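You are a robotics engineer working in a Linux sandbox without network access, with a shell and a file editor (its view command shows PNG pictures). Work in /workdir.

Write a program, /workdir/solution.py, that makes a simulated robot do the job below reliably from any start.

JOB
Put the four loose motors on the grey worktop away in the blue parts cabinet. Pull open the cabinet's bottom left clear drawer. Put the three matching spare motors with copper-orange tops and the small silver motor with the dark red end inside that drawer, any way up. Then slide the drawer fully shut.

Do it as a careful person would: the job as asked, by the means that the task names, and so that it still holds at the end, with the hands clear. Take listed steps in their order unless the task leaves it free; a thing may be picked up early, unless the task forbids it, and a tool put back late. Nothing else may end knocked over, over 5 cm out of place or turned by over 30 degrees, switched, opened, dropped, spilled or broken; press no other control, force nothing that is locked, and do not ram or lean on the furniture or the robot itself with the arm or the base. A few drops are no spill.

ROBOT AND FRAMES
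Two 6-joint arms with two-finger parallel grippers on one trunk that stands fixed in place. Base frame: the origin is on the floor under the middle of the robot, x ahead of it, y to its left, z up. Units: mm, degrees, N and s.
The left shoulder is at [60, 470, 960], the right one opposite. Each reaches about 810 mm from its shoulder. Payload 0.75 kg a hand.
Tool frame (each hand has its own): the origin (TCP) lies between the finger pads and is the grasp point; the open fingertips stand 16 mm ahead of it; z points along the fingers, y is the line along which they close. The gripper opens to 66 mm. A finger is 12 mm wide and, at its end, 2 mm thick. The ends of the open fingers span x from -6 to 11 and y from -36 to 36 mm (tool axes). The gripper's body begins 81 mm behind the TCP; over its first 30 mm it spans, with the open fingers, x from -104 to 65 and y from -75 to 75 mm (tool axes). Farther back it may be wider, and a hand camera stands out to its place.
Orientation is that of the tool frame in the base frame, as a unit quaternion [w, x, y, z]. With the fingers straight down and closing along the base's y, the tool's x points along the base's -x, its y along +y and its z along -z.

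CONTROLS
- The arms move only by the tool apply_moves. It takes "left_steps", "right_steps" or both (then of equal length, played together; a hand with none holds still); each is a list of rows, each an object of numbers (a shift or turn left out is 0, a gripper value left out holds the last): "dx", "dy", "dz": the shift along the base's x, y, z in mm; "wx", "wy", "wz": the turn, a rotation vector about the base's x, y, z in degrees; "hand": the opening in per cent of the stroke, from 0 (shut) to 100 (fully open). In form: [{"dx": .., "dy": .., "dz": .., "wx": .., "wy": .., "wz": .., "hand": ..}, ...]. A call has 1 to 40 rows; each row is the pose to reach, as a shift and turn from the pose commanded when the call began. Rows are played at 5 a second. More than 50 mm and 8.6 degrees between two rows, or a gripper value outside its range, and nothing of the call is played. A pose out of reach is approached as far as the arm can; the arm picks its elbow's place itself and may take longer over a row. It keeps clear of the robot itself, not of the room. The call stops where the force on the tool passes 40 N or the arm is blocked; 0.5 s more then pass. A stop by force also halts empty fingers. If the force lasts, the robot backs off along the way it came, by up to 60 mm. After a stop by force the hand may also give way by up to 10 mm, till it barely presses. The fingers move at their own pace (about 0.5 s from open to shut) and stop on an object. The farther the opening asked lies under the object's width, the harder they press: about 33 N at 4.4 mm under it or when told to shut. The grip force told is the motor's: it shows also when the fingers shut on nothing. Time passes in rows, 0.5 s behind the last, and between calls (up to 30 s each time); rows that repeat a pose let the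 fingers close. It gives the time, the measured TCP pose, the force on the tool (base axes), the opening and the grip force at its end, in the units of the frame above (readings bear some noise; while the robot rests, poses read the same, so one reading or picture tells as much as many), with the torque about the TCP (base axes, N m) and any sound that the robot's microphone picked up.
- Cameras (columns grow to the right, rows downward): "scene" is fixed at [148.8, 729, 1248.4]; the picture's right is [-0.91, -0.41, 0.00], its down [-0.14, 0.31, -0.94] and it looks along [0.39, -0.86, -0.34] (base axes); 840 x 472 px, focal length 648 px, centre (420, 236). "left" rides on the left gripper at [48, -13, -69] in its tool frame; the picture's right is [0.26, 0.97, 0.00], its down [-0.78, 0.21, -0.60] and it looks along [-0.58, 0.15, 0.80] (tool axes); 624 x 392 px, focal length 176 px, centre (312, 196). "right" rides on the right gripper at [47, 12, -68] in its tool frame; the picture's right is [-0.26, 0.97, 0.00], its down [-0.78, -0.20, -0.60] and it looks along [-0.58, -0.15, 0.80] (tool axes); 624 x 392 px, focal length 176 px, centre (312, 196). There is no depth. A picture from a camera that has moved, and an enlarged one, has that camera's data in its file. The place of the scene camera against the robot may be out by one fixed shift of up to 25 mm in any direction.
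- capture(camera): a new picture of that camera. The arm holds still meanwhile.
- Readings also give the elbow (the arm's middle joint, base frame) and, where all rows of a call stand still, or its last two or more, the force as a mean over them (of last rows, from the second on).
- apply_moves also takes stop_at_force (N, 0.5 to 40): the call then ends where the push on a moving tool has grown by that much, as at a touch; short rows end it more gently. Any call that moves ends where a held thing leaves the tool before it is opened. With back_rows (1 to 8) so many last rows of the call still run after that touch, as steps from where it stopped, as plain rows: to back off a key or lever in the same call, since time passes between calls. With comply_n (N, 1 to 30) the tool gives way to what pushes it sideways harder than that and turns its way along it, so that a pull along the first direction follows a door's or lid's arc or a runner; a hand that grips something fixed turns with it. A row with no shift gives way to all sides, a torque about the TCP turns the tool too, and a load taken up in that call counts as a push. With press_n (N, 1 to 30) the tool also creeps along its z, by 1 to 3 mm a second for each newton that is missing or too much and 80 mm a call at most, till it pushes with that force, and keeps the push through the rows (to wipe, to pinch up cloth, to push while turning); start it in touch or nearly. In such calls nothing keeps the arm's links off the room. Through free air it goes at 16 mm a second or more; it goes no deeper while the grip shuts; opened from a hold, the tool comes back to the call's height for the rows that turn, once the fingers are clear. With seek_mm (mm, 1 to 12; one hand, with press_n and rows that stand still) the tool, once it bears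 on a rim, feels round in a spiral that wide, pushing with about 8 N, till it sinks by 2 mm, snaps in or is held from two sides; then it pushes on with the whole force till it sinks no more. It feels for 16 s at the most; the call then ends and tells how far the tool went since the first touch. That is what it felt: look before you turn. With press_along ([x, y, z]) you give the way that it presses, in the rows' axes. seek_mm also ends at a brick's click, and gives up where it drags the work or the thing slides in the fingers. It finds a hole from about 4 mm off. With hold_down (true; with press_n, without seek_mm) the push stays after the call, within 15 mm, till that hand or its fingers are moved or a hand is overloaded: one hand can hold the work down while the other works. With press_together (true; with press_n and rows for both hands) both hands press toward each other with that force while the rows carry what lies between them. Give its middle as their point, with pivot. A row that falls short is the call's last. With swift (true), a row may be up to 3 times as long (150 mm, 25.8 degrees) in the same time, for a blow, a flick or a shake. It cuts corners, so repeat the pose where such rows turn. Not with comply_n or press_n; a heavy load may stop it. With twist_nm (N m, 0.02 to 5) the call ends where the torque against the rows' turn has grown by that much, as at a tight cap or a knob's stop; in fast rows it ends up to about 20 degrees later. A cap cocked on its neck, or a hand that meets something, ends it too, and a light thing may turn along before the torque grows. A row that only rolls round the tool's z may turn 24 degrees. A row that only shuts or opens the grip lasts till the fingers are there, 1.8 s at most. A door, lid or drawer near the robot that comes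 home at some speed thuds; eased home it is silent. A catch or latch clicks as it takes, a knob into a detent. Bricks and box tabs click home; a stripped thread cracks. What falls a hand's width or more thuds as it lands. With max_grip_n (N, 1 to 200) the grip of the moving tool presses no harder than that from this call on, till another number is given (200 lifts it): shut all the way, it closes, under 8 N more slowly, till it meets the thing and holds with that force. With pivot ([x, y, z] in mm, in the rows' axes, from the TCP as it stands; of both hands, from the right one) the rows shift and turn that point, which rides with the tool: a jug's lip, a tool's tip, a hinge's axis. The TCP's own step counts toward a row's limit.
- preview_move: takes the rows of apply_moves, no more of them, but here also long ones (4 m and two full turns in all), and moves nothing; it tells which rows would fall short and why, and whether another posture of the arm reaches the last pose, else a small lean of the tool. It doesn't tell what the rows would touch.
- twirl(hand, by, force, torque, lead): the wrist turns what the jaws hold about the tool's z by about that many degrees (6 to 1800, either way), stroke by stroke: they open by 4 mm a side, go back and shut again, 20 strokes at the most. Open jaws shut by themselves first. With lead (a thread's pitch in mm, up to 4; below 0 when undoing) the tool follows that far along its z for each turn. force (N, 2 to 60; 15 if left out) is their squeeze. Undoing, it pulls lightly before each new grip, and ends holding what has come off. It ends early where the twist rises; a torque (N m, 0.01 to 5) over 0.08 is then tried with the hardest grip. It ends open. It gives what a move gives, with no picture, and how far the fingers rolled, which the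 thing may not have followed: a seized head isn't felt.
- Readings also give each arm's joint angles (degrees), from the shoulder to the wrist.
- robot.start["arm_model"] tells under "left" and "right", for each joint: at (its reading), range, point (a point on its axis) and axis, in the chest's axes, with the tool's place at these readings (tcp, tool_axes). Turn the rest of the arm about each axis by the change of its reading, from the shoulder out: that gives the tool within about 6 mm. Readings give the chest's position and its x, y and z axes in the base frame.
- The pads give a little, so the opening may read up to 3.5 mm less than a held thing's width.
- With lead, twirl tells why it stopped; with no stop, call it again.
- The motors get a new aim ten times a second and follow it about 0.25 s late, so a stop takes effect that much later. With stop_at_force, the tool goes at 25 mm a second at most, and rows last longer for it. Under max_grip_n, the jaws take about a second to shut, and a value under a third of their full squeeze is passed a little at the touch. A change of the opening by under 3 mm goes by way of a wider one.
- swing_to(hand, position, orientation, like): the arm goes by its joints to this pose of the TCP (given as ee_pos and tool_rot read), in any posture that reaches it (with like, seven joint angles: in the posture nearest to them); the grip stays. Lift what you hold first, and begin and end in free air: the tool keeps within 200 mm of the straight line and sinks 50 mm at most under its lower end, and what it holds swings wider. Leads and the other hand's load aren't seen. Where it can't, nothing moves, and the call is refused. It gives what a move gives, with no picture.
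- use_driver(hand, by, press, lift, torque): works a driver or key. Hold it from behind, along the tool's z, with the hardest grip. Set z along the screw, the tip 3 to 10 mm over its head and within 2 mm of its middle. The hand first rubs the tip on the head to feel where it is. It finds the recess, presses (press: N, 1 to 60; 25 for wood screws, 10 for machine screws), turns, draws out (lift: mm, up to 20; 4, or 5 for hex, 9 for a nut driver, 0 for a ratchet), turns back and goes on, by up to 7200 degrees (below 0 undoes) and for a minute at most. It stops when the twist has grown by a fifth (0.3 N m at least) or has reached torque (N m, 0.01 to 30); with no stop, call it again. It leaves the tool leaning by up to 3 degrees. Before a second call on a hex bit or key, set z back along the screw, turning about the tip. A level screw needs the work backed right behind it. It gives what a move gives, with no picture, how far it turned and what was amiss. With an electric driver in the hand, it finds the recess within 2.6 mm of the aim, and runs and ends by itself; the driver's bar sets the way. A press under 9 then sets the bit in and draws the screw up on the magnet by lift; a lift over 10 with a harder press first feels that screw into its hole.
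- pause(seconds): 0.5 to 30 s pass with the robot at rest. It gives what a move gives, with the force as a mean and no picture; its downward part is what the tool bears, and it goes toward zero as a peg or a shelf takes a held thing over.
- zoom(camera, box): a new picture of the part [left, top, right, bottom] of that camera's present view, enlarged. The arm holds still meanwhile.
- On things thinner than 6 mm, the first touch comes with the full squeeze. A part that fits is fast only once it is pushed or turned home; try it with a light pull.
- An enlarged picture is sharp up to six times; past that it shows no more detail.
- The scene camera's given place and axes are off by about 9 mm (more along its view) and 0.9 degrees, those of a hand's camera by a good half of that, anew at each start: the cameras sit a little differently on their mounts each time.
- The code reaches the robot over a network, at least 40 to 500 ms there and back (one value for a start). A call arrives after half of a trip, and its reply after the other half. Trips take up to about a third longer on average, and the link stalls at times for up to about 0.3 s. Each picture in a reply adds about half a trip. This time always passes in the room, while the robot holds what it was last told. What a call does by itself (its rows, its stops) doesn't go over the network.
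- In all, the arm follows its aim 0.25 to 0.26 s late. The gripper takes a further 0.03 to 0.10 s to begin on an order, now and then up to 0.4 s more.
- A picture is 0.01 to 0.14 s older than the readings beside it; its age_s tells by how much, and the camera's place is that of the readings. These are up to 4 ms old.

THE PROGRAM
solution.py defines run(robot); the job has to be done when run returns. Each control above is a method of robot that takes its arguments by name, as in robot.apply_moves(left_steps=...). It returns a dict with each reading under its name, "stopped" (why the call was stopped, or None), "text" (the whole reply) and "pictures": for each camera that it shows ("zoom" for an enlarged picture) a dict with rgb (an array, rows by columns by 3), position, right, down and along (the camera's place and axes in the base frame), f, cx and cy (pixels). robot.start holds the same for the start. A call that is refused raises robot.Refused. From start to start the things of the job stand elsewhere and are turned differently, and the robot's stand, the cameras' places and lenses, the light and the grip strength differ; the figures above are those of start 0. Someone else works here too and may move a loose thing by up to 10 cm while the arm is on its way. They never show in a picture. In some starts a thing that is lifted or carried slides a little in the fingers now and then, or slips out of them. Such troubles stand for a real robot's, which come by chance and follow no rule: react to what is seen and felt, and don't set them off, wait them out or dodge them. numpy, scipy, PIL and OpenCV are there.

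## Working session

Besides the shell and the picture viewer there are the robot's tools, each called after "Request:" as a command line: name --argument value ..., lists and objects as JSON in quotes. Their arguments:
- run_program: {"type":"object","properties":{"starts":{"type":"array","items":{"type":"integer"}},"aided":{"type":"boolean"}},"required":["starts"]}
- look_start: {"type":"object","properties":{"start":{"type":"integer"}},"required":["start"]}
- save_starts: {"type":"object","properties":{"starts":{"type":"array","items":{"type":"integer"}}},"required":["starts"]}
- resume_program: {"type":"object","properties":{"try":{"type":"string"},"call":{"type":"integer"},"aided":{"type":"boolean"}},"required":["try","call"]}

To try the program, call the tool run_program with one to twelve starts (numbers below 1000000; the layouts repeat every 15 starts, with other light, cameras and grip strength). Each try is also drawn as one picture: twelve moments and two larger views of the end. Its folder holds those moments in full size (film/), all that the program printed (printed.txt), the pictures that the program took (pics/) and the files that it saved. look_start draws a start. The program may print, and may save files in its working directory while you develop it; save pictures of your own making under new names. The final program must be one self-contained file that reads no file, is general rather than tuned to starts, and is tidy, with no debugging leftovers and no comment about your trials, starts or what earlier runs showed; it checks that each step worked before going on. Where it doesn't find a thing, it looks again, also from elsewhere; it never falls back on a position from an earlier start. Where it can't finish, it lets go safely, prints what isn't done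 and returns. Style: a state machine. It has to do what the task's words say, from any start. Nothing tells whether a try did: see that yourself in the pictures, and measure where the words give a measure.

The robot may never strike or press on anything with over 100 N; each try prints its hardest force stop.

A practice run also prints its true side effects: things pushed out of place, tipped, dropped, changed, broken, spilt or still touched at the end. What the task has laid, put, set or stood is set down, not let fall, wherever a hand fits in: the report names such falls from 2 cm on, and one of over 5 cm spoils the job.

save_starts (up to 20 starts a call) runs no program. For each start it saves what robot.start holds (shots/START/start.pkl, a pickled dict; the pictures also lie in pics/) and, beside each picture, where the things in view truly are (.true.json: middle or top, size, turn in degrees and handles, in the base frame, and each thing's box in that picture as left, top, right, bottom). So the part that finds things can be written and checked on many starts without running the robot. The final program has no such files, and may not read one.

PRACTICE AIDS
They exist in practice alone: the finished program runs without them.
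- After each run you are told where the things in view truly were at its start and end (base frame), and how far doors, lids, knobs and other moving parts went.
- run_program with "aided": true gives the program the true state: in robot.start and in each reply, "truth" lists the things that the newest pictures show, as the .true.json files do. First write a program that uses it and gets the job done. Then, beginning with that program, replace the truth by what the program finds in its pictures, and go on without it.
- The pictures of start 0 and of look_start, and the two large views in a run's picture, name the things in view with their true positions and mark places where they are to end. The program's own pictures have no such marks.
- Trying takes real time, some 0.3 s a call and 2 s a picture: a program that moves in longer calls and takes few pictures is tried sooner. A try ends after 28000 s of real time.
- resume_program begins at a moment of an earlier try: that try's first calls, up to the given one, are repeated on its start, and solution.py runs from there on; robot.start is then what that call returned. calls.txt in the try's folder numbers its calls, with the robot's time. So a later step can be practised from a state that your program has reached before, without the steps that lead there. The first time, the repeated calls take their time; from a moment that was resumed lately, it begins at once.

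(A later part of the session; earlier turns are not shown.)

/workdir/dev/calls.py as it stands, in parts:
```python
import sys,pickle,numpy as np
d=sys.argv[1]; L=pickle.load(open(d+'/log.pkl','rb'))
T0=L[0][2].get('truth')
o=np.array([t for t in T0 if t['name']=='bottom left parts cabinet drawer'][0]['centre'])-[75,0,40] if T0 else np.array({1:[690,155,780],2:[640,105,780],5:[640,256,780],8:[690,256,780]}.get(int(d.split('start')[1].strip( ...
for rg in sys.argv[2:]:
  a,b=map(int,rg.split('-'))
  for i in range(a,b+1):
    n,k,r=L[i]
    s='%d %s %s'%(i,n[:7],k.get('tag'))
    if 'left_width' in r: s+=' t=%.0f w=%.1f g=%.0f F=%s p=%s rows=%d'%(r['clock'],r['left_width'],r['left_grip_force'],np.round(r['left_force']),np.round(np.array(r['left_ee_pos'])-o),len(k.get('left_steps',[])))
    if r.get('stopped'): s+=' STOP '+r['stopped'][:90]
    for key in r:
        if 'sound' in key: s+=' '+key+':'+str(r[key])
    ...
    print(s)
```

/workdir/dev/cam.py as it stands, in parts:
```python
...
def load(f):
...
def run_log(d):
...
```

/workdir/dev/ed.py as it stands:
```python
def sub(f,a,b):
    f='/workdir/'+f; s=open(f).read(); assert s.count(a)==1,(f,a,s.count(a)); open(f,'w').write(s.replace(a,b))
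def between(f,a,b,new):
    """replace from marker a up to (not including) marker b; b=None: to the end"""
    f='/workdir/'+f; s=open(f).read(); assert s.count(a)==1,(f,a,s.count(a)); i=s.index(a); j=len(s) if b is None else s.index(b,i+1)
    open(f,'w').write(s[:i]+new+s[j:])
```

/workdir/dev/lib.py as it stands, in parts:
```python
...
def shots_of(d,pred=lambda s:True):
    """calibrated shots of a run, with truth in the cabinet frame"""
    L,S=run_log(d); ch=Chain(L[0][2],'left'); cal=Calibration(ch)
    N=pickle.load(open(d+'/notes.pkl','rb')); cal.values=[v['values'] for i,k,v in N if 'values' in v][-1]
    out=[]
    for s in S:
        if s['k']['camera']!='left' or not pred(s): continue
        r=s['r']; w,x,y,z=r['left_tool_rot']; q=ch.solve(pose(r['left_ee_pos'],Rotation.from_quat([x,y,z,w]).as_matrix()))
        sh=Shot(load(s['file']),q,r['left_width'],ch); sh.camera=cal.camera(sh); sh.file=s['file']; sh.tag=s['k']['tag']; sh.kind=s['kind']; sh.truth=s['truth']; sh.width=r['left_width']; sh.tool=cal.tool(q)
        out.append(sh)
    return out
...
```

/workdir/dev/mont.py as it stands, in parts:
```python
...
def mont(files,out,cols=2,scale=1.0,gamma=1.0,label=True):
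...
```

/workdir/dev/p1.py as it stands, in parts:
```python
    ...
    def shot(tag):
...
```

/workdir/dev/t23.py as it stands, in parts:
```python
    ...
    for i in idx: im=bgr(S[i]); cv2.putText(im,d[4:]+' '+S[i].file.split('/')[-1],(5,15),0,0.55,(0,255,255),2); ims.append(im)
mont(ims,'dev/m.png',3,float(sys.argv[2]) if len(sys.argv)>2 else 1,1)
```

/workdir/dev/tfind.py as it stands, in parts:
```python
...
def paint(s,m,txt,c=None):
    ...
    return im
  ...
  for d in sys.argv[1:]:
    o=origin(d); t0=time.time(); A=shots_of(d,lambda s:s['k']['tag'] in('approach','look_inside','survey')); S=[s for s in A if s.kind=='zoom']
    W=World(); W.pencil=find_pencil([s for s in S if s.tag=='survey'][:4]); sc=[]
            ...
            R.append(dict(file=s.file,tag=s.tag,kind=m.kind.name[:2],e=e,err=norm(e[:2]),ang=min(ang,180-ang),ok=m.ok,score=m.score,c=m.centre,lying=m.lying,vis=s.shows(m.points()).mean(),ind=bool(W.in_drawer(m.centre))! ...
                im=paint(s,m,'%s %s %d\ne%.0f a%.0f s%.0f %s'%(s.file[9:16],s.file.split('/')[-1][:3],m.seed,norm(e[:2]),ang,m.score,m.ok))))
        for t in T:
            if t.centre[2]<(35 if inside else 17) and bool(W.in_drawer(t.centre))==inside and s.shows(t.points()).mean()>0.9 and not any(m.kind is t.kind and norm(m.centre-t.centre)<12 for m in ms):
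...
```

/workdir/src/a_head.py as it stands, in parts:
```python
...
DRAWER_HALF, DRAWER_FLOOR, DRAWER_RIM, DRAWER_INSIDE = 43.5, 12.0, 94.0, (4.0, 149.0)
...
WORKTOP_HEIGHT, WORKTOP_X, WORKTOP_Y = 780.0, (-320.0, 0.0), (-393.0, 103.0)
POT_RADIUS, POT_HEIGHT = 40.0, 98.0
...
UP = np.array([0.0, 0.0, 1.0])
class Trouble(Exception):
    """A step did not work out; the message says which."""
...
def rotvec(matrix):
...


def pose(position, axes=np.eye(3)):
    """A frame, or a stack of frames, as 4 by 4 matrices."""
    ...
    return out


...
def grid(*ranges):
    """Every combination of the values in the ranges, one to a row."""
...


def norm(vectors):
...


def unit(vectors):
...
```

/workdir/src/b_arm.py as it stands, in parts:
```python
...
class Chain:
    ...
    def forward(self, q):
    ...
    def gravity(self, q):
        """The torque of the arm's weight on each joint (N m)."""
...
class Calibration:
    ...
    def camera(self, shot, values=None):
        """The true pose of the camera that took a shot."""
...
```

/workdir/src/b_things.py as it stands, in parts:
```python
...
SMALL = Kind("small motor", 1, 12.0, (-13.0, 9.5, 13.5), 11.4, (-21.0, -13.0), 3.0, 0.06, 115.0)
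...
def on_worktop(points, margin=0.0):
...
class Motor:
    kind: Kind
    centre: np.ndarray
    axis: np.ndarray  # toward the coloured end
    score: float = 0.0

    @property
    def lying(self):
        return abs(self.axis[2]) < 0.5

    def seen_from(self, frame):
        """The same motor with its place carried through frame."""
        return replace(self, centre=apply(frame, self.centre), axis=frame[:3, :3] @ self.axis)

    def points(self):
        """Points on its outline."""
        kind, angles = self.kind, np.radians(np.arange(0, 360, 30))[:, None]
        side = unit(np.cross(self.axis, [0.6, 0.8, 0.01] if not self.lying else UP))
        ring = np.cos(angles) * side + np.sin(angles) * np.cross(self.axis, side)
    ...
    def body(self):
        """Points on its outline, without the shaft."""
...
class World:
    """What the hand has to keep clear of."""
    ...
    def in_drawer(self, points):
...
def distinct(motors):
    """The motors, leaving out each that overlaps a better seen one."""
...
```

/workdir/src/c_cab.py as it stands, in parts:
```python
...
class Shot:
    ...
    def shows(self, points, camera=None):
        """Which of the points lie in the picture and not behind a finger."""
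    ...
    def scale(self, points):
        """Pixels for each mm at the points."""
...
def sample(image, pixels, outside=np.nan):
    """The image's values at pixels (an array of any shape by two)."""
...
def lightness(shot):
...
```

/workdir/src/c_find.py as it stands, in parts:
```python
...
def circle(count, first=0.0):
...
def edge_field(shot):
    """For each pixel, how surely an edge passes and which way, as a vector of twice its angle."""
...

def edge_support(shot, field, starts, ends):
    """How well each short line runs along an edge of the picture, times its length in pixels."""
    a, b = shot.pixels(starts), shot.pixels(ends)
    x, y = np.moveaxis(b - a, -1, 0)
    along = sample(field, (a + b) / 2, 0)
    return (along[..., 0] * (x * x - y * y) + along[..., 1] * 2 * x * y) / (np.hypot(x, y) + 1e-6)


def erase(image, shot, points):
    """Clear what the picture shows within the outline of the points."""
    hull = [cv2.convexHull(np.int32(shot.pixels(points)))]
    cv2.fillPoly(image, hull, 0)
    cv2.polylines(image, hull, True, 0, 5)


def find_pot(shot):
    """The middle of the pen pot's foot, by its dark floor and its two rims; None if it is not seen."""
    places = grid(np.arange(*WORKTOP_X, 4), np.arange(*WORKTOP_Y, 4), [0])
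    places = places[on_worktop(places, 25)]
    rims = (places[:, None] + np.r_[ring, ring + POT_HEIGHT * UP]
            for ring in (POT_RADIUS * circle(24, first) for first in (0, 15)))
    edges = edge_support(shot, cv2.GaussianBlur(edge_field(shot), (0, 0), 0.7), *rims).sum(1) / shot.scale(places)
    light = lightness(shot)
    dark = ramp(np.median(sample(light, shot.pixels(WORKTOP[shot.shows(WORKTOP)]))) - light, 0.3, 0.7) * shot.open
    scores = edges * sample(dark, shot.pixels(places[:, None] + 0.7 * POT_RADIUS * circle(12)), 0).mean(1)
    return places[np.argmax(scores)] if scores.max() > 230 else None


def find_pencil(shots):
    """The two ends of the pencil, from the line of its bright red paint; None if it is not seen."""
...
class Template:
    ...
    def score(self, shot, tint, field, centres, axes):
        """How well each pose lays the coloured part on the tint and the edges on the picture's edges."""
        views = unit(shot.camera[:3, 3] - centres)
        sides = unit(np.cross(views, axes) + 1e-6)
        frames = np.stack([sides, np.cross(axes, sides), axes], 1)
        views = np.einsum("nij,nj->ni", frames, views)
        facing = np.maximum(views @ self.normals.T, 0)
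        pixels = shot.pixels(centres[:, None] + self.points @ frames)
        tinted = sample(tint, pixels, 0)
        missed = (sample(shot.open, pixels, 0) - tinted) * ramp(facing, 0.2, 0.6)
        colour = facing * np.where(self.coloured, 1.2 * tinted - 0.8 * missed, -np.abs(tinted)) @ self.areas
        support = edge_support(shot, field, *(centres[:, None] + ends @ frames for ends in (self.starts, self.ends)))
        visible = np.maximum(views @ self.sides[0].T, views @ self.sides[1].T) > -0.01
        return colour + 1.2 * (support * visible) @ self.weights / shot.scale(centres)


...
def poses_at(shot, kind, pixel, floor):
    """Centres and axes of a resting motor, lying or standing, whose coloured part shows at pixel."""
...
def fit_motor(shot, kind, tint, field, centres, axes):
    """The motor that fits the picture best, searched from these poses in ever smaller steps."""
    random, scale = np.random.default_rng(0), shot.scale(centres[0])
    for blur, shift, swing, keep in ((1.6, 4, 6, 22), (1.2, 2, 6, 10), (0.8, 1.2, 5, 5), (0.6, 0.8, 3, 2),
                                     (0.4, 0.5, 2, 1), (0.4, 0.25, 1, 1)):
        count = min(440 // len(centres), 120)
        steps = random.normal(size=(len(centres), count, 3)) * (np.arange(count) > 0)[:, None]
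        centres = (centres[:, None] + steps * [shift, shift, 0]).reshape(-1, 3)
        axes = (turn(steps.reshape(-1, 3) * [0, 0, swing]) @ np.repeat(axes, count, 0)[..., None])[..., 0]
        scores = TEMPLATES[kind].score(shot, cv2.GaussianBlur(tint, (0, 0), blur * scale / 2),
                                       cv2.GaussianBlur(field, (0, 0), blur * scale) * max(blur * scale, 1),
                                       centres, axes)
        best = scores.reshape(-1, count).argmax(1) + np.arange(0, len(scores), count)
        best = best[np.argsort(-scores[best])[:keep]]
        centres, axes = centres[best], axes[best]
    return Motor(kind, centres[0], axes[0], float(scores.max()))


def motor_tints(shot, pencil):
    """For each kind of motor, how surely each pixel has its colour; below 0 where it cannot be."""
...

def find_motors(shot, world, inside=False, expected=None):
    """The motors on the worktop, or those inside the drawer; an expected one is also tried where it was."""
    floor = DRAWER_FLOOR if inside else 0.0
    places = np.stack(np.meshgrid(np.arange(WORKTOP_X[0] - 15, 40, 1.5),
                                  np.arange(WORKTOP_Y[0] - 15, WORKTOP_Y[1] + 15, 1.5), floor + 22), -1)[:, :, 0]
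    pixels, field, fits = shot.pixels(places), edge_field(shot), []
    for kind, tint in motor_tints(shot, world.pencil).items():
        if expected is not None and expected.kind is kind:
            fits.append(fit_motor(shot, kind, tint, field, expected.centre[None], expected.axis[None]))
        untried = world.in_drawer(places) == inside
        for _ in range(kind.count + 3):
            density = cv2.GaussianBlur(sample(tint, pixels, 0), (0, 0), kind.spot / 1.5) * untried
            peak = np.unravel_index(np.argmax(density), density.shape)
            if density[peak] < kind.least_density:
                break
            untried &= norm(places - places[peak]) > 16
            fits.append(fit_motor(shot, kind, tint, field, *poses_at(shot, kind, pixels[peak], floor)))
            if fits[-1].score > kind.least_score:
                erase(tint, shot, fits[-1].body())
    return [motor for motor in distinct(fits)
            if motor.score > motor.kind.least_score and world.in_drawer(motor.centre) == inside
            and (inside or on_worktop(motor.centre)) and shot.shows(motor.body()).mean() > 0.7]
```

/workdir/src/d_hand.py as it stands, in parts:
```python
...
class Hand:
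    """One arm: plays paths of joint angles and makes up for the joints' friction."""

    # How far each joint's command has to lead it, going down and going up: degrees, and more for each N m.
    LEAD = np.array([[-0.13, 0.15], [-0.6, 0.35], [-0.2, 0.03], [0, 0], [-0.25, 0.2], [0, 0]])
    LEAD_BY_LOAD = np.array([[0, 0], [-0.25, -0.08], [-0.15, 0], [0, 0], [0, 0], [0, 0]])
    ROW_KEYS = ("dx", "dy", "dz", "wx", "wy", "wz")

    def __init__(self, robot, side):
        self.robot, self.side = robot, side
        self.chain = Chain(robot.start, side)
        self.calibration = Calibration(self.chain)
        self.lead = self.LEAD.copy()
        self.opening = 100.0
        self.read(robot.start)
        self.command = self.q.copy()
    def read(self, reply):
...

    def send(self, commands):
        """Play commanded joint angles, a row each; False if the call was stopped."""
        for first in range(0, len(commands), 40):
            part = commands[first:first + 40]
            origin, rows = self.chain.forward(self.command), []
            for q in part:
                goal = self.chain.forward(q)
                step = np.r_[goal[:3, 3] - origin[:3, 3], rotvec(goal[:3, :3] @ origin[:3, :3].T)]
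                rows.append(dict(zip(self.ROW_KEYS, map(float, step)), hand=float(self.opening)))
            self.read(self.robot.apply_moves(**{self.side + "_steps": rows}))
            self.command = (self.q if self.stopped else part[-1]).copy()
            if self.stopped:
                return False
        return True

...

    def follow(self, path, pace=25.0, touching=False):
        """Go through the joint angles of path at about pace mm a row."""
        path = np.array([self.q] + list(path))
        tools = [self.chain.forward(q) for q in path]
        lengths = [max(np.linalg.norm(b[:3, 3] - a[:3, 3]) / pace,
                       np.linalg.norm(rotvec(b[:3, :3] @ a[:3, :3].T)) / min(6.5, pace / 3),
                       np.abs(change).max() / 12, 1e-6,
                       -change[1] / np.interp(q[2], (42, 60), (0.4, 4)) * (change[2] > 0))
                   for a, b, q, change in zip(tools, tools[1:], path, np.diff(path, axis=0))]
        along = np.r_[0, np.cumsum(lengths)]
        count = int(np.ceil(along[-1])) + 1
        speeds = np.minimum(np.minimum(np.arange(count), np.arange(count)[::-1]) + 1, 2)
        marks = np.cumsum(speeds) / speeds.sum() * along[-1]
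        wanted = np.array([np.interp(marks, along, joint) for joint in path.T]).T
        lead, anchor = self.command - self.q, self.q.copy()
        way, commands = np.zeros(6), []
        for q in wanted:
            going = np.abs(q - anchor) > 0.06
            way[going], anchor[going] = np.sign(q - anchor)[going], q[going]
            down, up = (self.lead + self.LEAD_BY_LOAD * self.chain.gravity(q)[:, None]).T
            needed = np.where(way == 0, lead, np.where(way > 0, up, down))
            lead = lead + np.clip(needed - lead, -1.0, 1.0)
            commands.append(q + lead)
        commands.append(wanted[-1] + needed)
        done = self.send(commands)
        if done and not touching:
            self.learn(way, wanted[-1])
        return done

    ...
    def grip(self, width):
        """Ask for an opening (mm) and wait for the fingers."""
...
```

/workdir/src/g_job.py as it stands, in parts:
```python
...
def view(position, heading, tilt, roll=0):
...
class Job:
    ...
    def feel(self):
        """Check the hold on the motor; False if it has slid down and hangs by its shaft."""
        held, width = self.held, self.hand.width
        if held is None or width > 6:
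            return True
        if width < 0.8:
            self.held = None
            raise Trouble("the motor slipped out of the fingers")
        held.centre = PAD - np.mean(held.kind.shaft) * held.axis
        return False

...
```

```bash
cd /workdir; python3 dev/calls.py runs/013_start22 4-5; python3 - <<'EOF'
import sys; sys.path.insert(0,'dev')
from ed import sub, between
f='src/d_hand.py'
between(f,'    def send(self, commands):','    def follow(','''    def leads(self, q):
        """How far each joint's command has to lead it at q, going down and going up."""
        return (self.lead + self.LEAD_BY_LOAD * self.chain.gravity(q)[:, None]).T

    def row(self, start, end):
        """The shift and turn of the tool between two sets of joint angles."""
        origin, goal = self.chain.forward(start), self.chain.forward(end)
        return np.r_[goal[:3, 3] - origin[:3, 3], rotvec(goal[:3, :3] @ origin[:3, :3].T)]

    def send(self, commands):
        """Play commanded joint angles, a row each where a row can go that far; False if the call was stopped."""
        steps = []
        for start, end in zip([self.command, *commands], commands):
            parts = 1 + int((norm(self.row(start, end).reshape(2, 3)) / self.LONGEST_ROW).max())
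            steps += list(np.linspace(start, end, parts + 1)[1:])
        for first in range(0, len(steps), 40):
            part = steps[first:first + 40]
            rows = [dict(zip(self.ROW_KEYS, self.row(self.command, q).tolist()), hand=self.opening) for q in part]
            self.read(self.robot.apply_moves(**{self.side + "_steps": rows}))
            if self.stopped:
                self.anchor()
                return False
            self.command = part[-1].copy()
        return True

    def anchor(self):
        """Command outright the pose that keeps the hand where it is, so that later rows start from a known pose."""
        self.command = self.q + self.leads(self.q).mean(0)
        goal = self.chain.forward(self.command)
        x, y, z, w = Rotation.from_matrix(goal[:3, :3]).as_quat()
        with suppress(self.robot.Refused):
            self.read(self.robot.swing_to(hand=self.side, position=goal[:3, 3].tolist(), orientation=[w, x, y, z],
                                          like=np.insert(self.command, 2, 0).tolist()))

''')
sub(f,'down, up = (self.lead + self.LEAD_BY_LOAD * self.chain.gravity(q)[:, None]).T','down, up = self.leads(q)')
sub(f,'''    ROW_KEYS = ("dx", "dy", "dz", "wx", "wy", "wz")
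''','''    ROW_KEYS, LONGEST_ROW = ("dx", "dy", "dz", "wx", "wy", "wz"), (46.0, 8.0)
''')
sub('src/g_job.py','''            self.held = None
            raise Trouble("the motor slipped''','''            self.held = None
            self.hand.grip(20)
            raise Trouble("the motor slipped''')
EOF
cat > dev/t24.py <<'EOF'
from lib import *
from tfind import paint
ims=[]; m0=Motor(SMALL,np.array([-206.,-202,13.5]),-UP)
S=[s for s in shots_of('runs/013_start22',lambda s:s['k']['tag']=='survey' and s['kind']=='zoom') if 180<int(s.file.split('/')[-1][:3])<275 and s.shows(m0.body()).mean()>0.9]
W=World(drawer=125); W.pencil=find_pencil(S)
for s in S:
    m=fit_motor(s,SMALL,motor_tints(s,W.pencil)[SMALL],edge_field(s),m0.centre[None],m0.axis[None]); f=[x for x in find_motors(s,W) if x.kind is SMALL]
    ims.append(paint(s,m,'%s s%.0f sc%.1f\n%s'%(s.file.split('/')[-1][:3],m.score,s.scale(m.centre),' '.join('%.0f,%.0f:%.0f'%(*x.centre[:2],x.score) for x in f))))
mont(ims[:18],'dev/m.png',9,1,1)
EOF
OMP_NUM_THREADS=1 python3 dev/t24.py
```

```text
4 apply_m prepare t=8 w=65.9 g=0 F=[ 0. -0.  0.] p=[-306.   47.  318.] rows=3
5 swing_t prepare t=8 w=65.9 g=0 F=[1. 0. 6.] p=[-306.   47.  318.] rows=0
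```

View /workdir/dev/m.png

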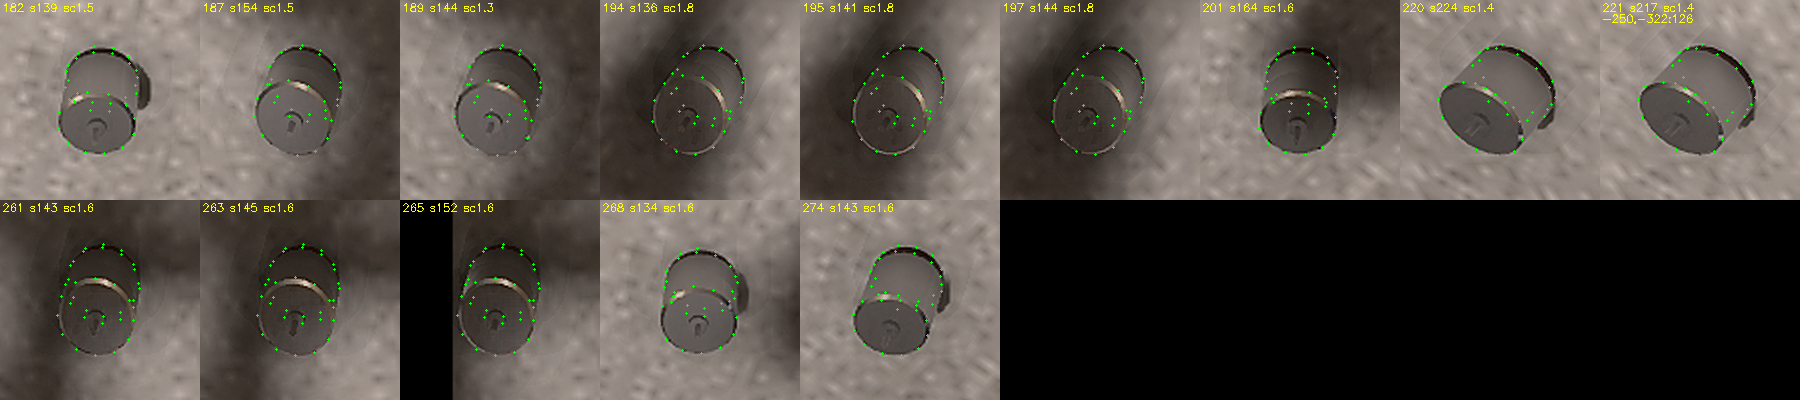

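```bash
cd /workdir; python3 - <<'EOF'
import sys; sys.path.insert(0,'dev')
from ed import sub, between
f='src/c_find.py'
sub(f,'''def erase(image''','''def rim_support(shot, field, places, radius, height):
    """How many mm of the two rims of an upright cylinder lie on edges, for each place of its foot."""
    rings = (radius * circle(20, first) for first in (0, 18))
    starts, ends = (places[:, None] + np.r_[ring, ring + height * UP] for ring in rings)
    return edge_support(shot, field, starts, ends).sum(1) / shot.scale(places)


def erase(image''')
between(f,'    rims = (places[:, None] + np.r_[ring, ring + POT_HEIGHT','    light = lightness(shot)','''    edges = rim_support(shot, cv2.GaussianBlur(edge_field(shot), (0, 0), 0.7), places, POT_RADIUS, POT_HEIGHT)
''')
between(f,'def find_motors(',None,'''def find_motors(shot, world, inside=False, expected=None):
    """The motors on the worktop, or those inside the drawer; an expected one is also tried where it was."""
    def possible(points):
        if inside:
            return world.in_drawer(points) & (points[..., 0] < DRAWER_INSIDE[1] - world.drawer)
        clear = True if world.pot is None else norm((points - world.pot)[..., :2]) > POT_RADIUS
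        return on_worktop(points) & ~world.in_drawer(points) & clear

    floor = DRAWER_FLOOR if inside else 0.0
    xs, ys = np.arange(WORKTOP_X[0] - 15, 40, 1.5), np.arange(WORKTOP_Y[0] - 15, WORKTOP_Y[1] + 15, 1.5)
    places = grid(xs, ys, [floor + 22]).reshape(len(xs), -1, 3)
    pixels, field, tints, fits = shot.pixels(places), edge_field(shot), motor_tints(shot, world.pencil), []
    for kind, tint in tints.items():
        if expected is not None and expected.kind is kind:
            fits.append(fit_motor(shot, kind, tint, field, expected.centre[None], expected.axis[None]))
        untried = world.in_drawer(places) == inside
        for _ in range(kind.count + 3):
            density = cv2.GaussianBlur(sample(tint, pixels, 0), (0, 0), kind.spot / 1.5) * untried
            peak = np.unravel_index(np.argmax(density), density.shape)
            if density[peak] < kind.least_density:
                break
            untried &= norm(places - places[peak]) > 16
            fits.append(fit_motor(shot, kind, tint, field, *poses_at(shot, kind, pixels[peak], floor)))
            if fits[-1].sure:
                erase(tint, shot, fits[-1].body())

    # Standing on its red end, the small motor shows no colour and is sought by its rims.
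    feet = grid(xs[::2], ys[::2], [floor])
    feet = feet[possible(feet) & shot.shows(feet)]
    for motor in fits:
        feet = feet[norm((feet - motor.centre)[:, :2]) > 20 * motor.sure]
    if len(feet):
        blurred = cv2.GaussianBlur(field, (0, 0), shot.scale(feet.mean(0)))
        foot = feet[np.argmax(rim_support(shot, blurred, feet, SMALL.radius, np.ptp(SMALL.stations)))]
        fits.append(fit_motor(shot, SMALL, tints[SMALL], field, (foot + SMALL.stations[2] * UP)[None], -UP[None]))
    return [motor for motor in distinct(fits)
            if motor.sure and possible(motor.centre) and shot.shows(motor.body()).mean() > 0.7]
''')
sub('src/b_things.py','''    def seen_from(self''','''    @property
    def sure(self):
        return self.score > self.kind.least_score

    def seen_from(self''')
EOF
cat > dev/t25.py <<'EOF'
from lib import *
from tfind import paint
SMALL_=SMALL; ims=[]; out=[]
_fit=fit_motor; ALL=[]
def fit_motor(*a):
    m=_fit(*a); ALL.append(m); return m
import lib; lib.fit_motor=fit_motor
for d in sys.argv[2:]:
    N=pickle.load(open(d+'/notes.pkl','rb')); st=[(i,v) for i,k,v in N if k=='state']
    L,_=run_log(d); idx=[i for i,(n,k,r) in enumerate(L) if n in('capture','zoom')]; fs=[s['file'] for s in run_log(d)[1]]
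    for s in shots_of(d,lambda s:s['k']['tag'] in('survey','look_inside','approach') and s['kind']=='zoom')[::int(sys.argv[1])]:
        i=idx[fs.index(s.file)]; v=[v for j,v in st if j>=i][0]
        W=World(drawer=v['drawer'],pot=v['pot'],pencil=v['pencil']); ALL.clear(); ms=find_motors(s,W,s.tag=='look_inside')
        m=ALL[-1] if ALL else None
        if m is not None and m.kind is SMALL and not m.lying and m.score>70: out.append((m.score,paint(s,m,'%s %s\ns%.0f %s'%(d[-7:],s.file.split('/')[-1][:3],m.score,m in ms))))
pickle.dump(out,open('/tmp/P%s.pkl'%sys.argv[2][-2:],'wb'))
EOF
export OMP_NUM_THREADS=1; rm -f /tmp/P*.pkl; (python3 dev/t25.py 2 runs/013_start22 runs/013_start20 runs/011_start14 & python3 dev/t25.py 2 runs/013_start16 runs/013_start18 runs/013_start21 runs/013_start23 runs/012_start0; wait); python3 - <<'EOF'
import pickle,glob,sys; sys.path.insert(0,'dev'); from mont import mont
P=sorted(sum((pickle.load(open(f,'rb')) for f in glob.glob('/tmp/P*.pkl')),[]),key=lambda p:-p[0]); print(len(P)); mont([p[1] for p in P[:27]],'dev/m.png',9,1,1)
EOF
```

```text
50
```

View /workdir/dev/m.png

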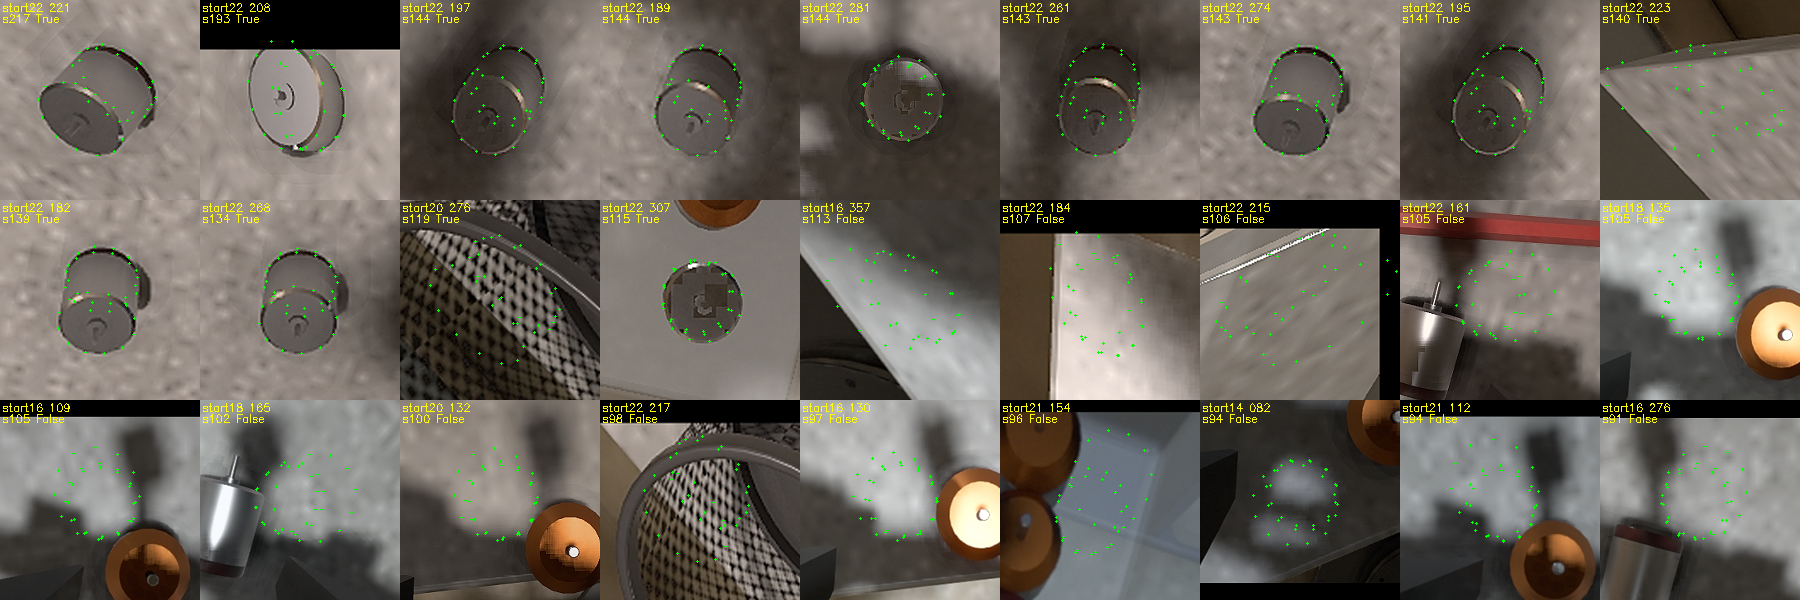

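```bash
cd /workdir; python3 - <<'EOF'
import sys; sys.path.insert(0,'dev')
from ed import sub, between
f='src/c_find.py'
between(f,'def edge_support(','def rim_support(','''def spread(field, pixels):
    """The edge field with its sharp edges spread over so many pixels, and its soft ones faded."""
    near, wide = (cv2.GaussianBlur(field, (0, 0), width) for width in (pixels, 2 * pixels + 2.5))
    return (near - 0.85 * wide) * np.hypot(pixels, 1.3)


def edge_support(shot, field, starts, ends):
    """How well each short line runs along an edge of the picture, times its length across the view."""
    a, b = shot.pixels(starts), shot.pixels(ends)
    x, y = np.moveaxis(b - a, -1, 0)
    along = sample(field, (a + b) / 2, 0)
    lengths = norm(np.cross(ends - starts, unit(starts[..., :1, :] - shot.camera[:3, 3])))
    return lengths * (along[..., 0] * (x * x - y * y) + along[..., 1] * 2 * x * y) / (x * x + y * y + 1e-6)


''')
sub(f,'return edge_support(shot, field, starts, ends).sum(1) / shot.scale(places)','return edge_support(shot, field, starts, ends).sum(1)')
sub(f,'(support * visible) @ self.weights / shot.scale(centres)','(support * visible) @ self.weights')
sub(f,'return colour + 1.2 * (support','return colour + 1.8 * (support')
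sub(f,'''                                       cv2.GaussianBlur(field, (0, 0), blur * scale) * max(blur * scale, 1),
                                       centres, axes)''','''                                       spread(field, blur * scale), centres, axes)''')
sub(f,'cv2.GaussianBlur(edge_field(shot), (0, 0), 0.7), places','spread(edge_field(shot), 0.7), places')
sub(f,'blurred = cv2.GaussianBlur(field, (0, 0), shot.scale(feet.mean(0)))','blurred = spread(field, shot.scale(feet.mean(0)))')
s=open('dev/t25.py').read()
s=s.replace("        m=ALL[-1] if ALL else None\n        if m is not None and m.kind is SMALL and not m.lying and m.score>70: out","        for m in distinct(ALL):\n          if m.kind is SMALL and m.score>45 and s.shows(m.body()).mean()>0.7 and (m in ms or not m.sure): out").replace("out.append((m.score,","out.append((m.score,m.lying,")
open('dev/t25.py','w').write(s)
EOF
cat > dev/t26.py <<'EOF'
import pickle,glob,sys; sys.path.insert(0,'dev'); from mont import mont
P=sorted(sum((pickle.load(open(f,'rb')) for f in glob.glob('/tmp/P*.pkl')),[]),key=lambda p:-p[0]); print(len(P),[round(p[0]) for p in P])
Q=[p for p in P if p[0]<float(sys.argv[1])]; mont([p[2] for p in Q[:27]],'dev/m.png',9,1,1)
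EOF
export OMP_NUM_THREADS=1; rm -f /tmp/P*.pkl; (python3 dev/t25.py 2 runs/013_start22 runs/013_start20 runs/011_start14 & python3 dev/t25.py 2 runs/013_start16 runs/013_start18 runs/013_start21 runs/013_start23 runs/012_start0; wait); python3 dev/t26.py 170
```

```text
128 [504, 481, 422, 351, 348, 346, 341, 335, 334, 326, 321, 316, 313, 313, 308, 306, 303, 299, 295, 295, 285, 285, 282, 278, 274, 274, 271, 271, 268, 265, 259, 254, 254, 254, 249, 249, 245, 240, 229, 225, 217, 209, 206, 205, 199, 190, 186, 183, 183, 177, 175, 155, 152, 150, 145, 143, 136, 121, 96, 85, 83, 79, 75, 75, 74, 72, 72, 69, 67, 66, 66, 66, 66, 65, 65, 64, 63, 62, 60, 60, 59, 59, 59, 58, 57, 57, 57, 57, 55, 55, 55, 55, 55, 55, 55, 55, 54, 54, 54, 53, 53, 53, 53, 52, 52, 51, 51, 51, 51, 51, 50, 50, 50, 49, 49, 49, 49, 48, 48, 48, 47, 47, 46, 46, 45, 45, 45, 45]
```

View /workdir/dev/m.png

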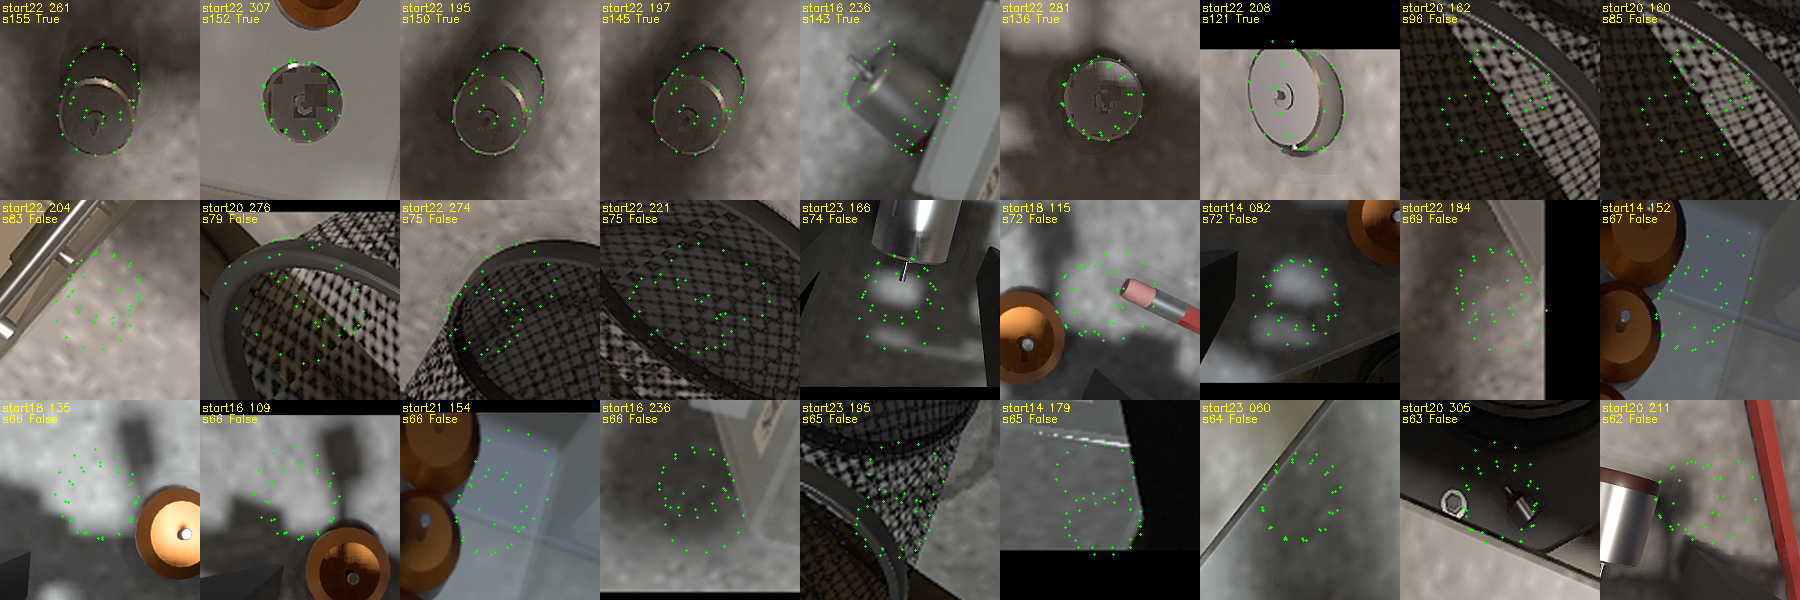

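```bash
cd /workdir; wc -l src/*.py dev/*.py; ls runs
```

```text
    86 src/a_head.py
   160 src/b_arm.py
    34 src/b_shape.py
   152 src/b_things.py
   139 src/c_cab.py
   216 src/c_find.py
   158 src/d_hand.py
    76 src/e_sight.py
   248 src/f_plan.py
   365 src/g_job.py
     5 dev/build.py
    15 dev/calls.py
    20 dev/cam.py
     6 dev/ed.py
   108 dev/fit0.py
    49 dev/fit1.py
    14 dev/fr.py
     6 dev/hook.py
    42 dev/kin1.py
     9 dev/lg.py
    23 dev/lib.py
    14 dev/mont.py
    16 dev/notes.py
    13 dev/p1.py
    24 dev/p2.py
    43 dev/p3.py
    49 dev/p4.py
    37 dev/probe_lib.py
    15 dev/show_starts.py
    21 dev/stub.py
     7 dev/t1.py
    20 dev/t10.py
    30 dev/t11.py
    12 dev/t12.py
     6 dev/t13.py
    24 dev/t14.py
    26 dev/t15.py
     6 dev/t16.py
     6 dev/t17.py
    19 dev/t18.py
    16 dev/t19.py
    16 dev/t2.py
    15 dev/t20.py
    14 dev/t21.py
     6 dev/t22.py
     6 dev/t23.py
     9 dev/t24.py
    16 dev/t25.py
     3 dev/t26.py
     9 dev/t3.py
    15 dev/t4.py
     6 dev/t5.py
    18 dev/t6.py
     9 dev/t7.py
     6 dev/t8.py
    26 dev/t9.py
    26 dev/tcal.py
    14 dev/tf2.py
    44 dev/tfind.py
    35 dev/tplan.py
    15 dev/trace.py
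     9 dev/tview.py
    22 dev/wrap.py
  2674 total
002_start10
002_start7
003_start10
003_start3
003_start6
004_start13
004_start3
004_start5
005_start13
005_start8
006_start13
006_start8
007_start12
007_start7
008_start13
008_start4
009_start13
010_start0
010_start1
010_start10
010_start9
011_start14
011_start2
011_start4
012_start0
012_start1
012_start10
012_start9
013_start16
013_start18
013_start20
013_start21
013_start22
013_start23
```

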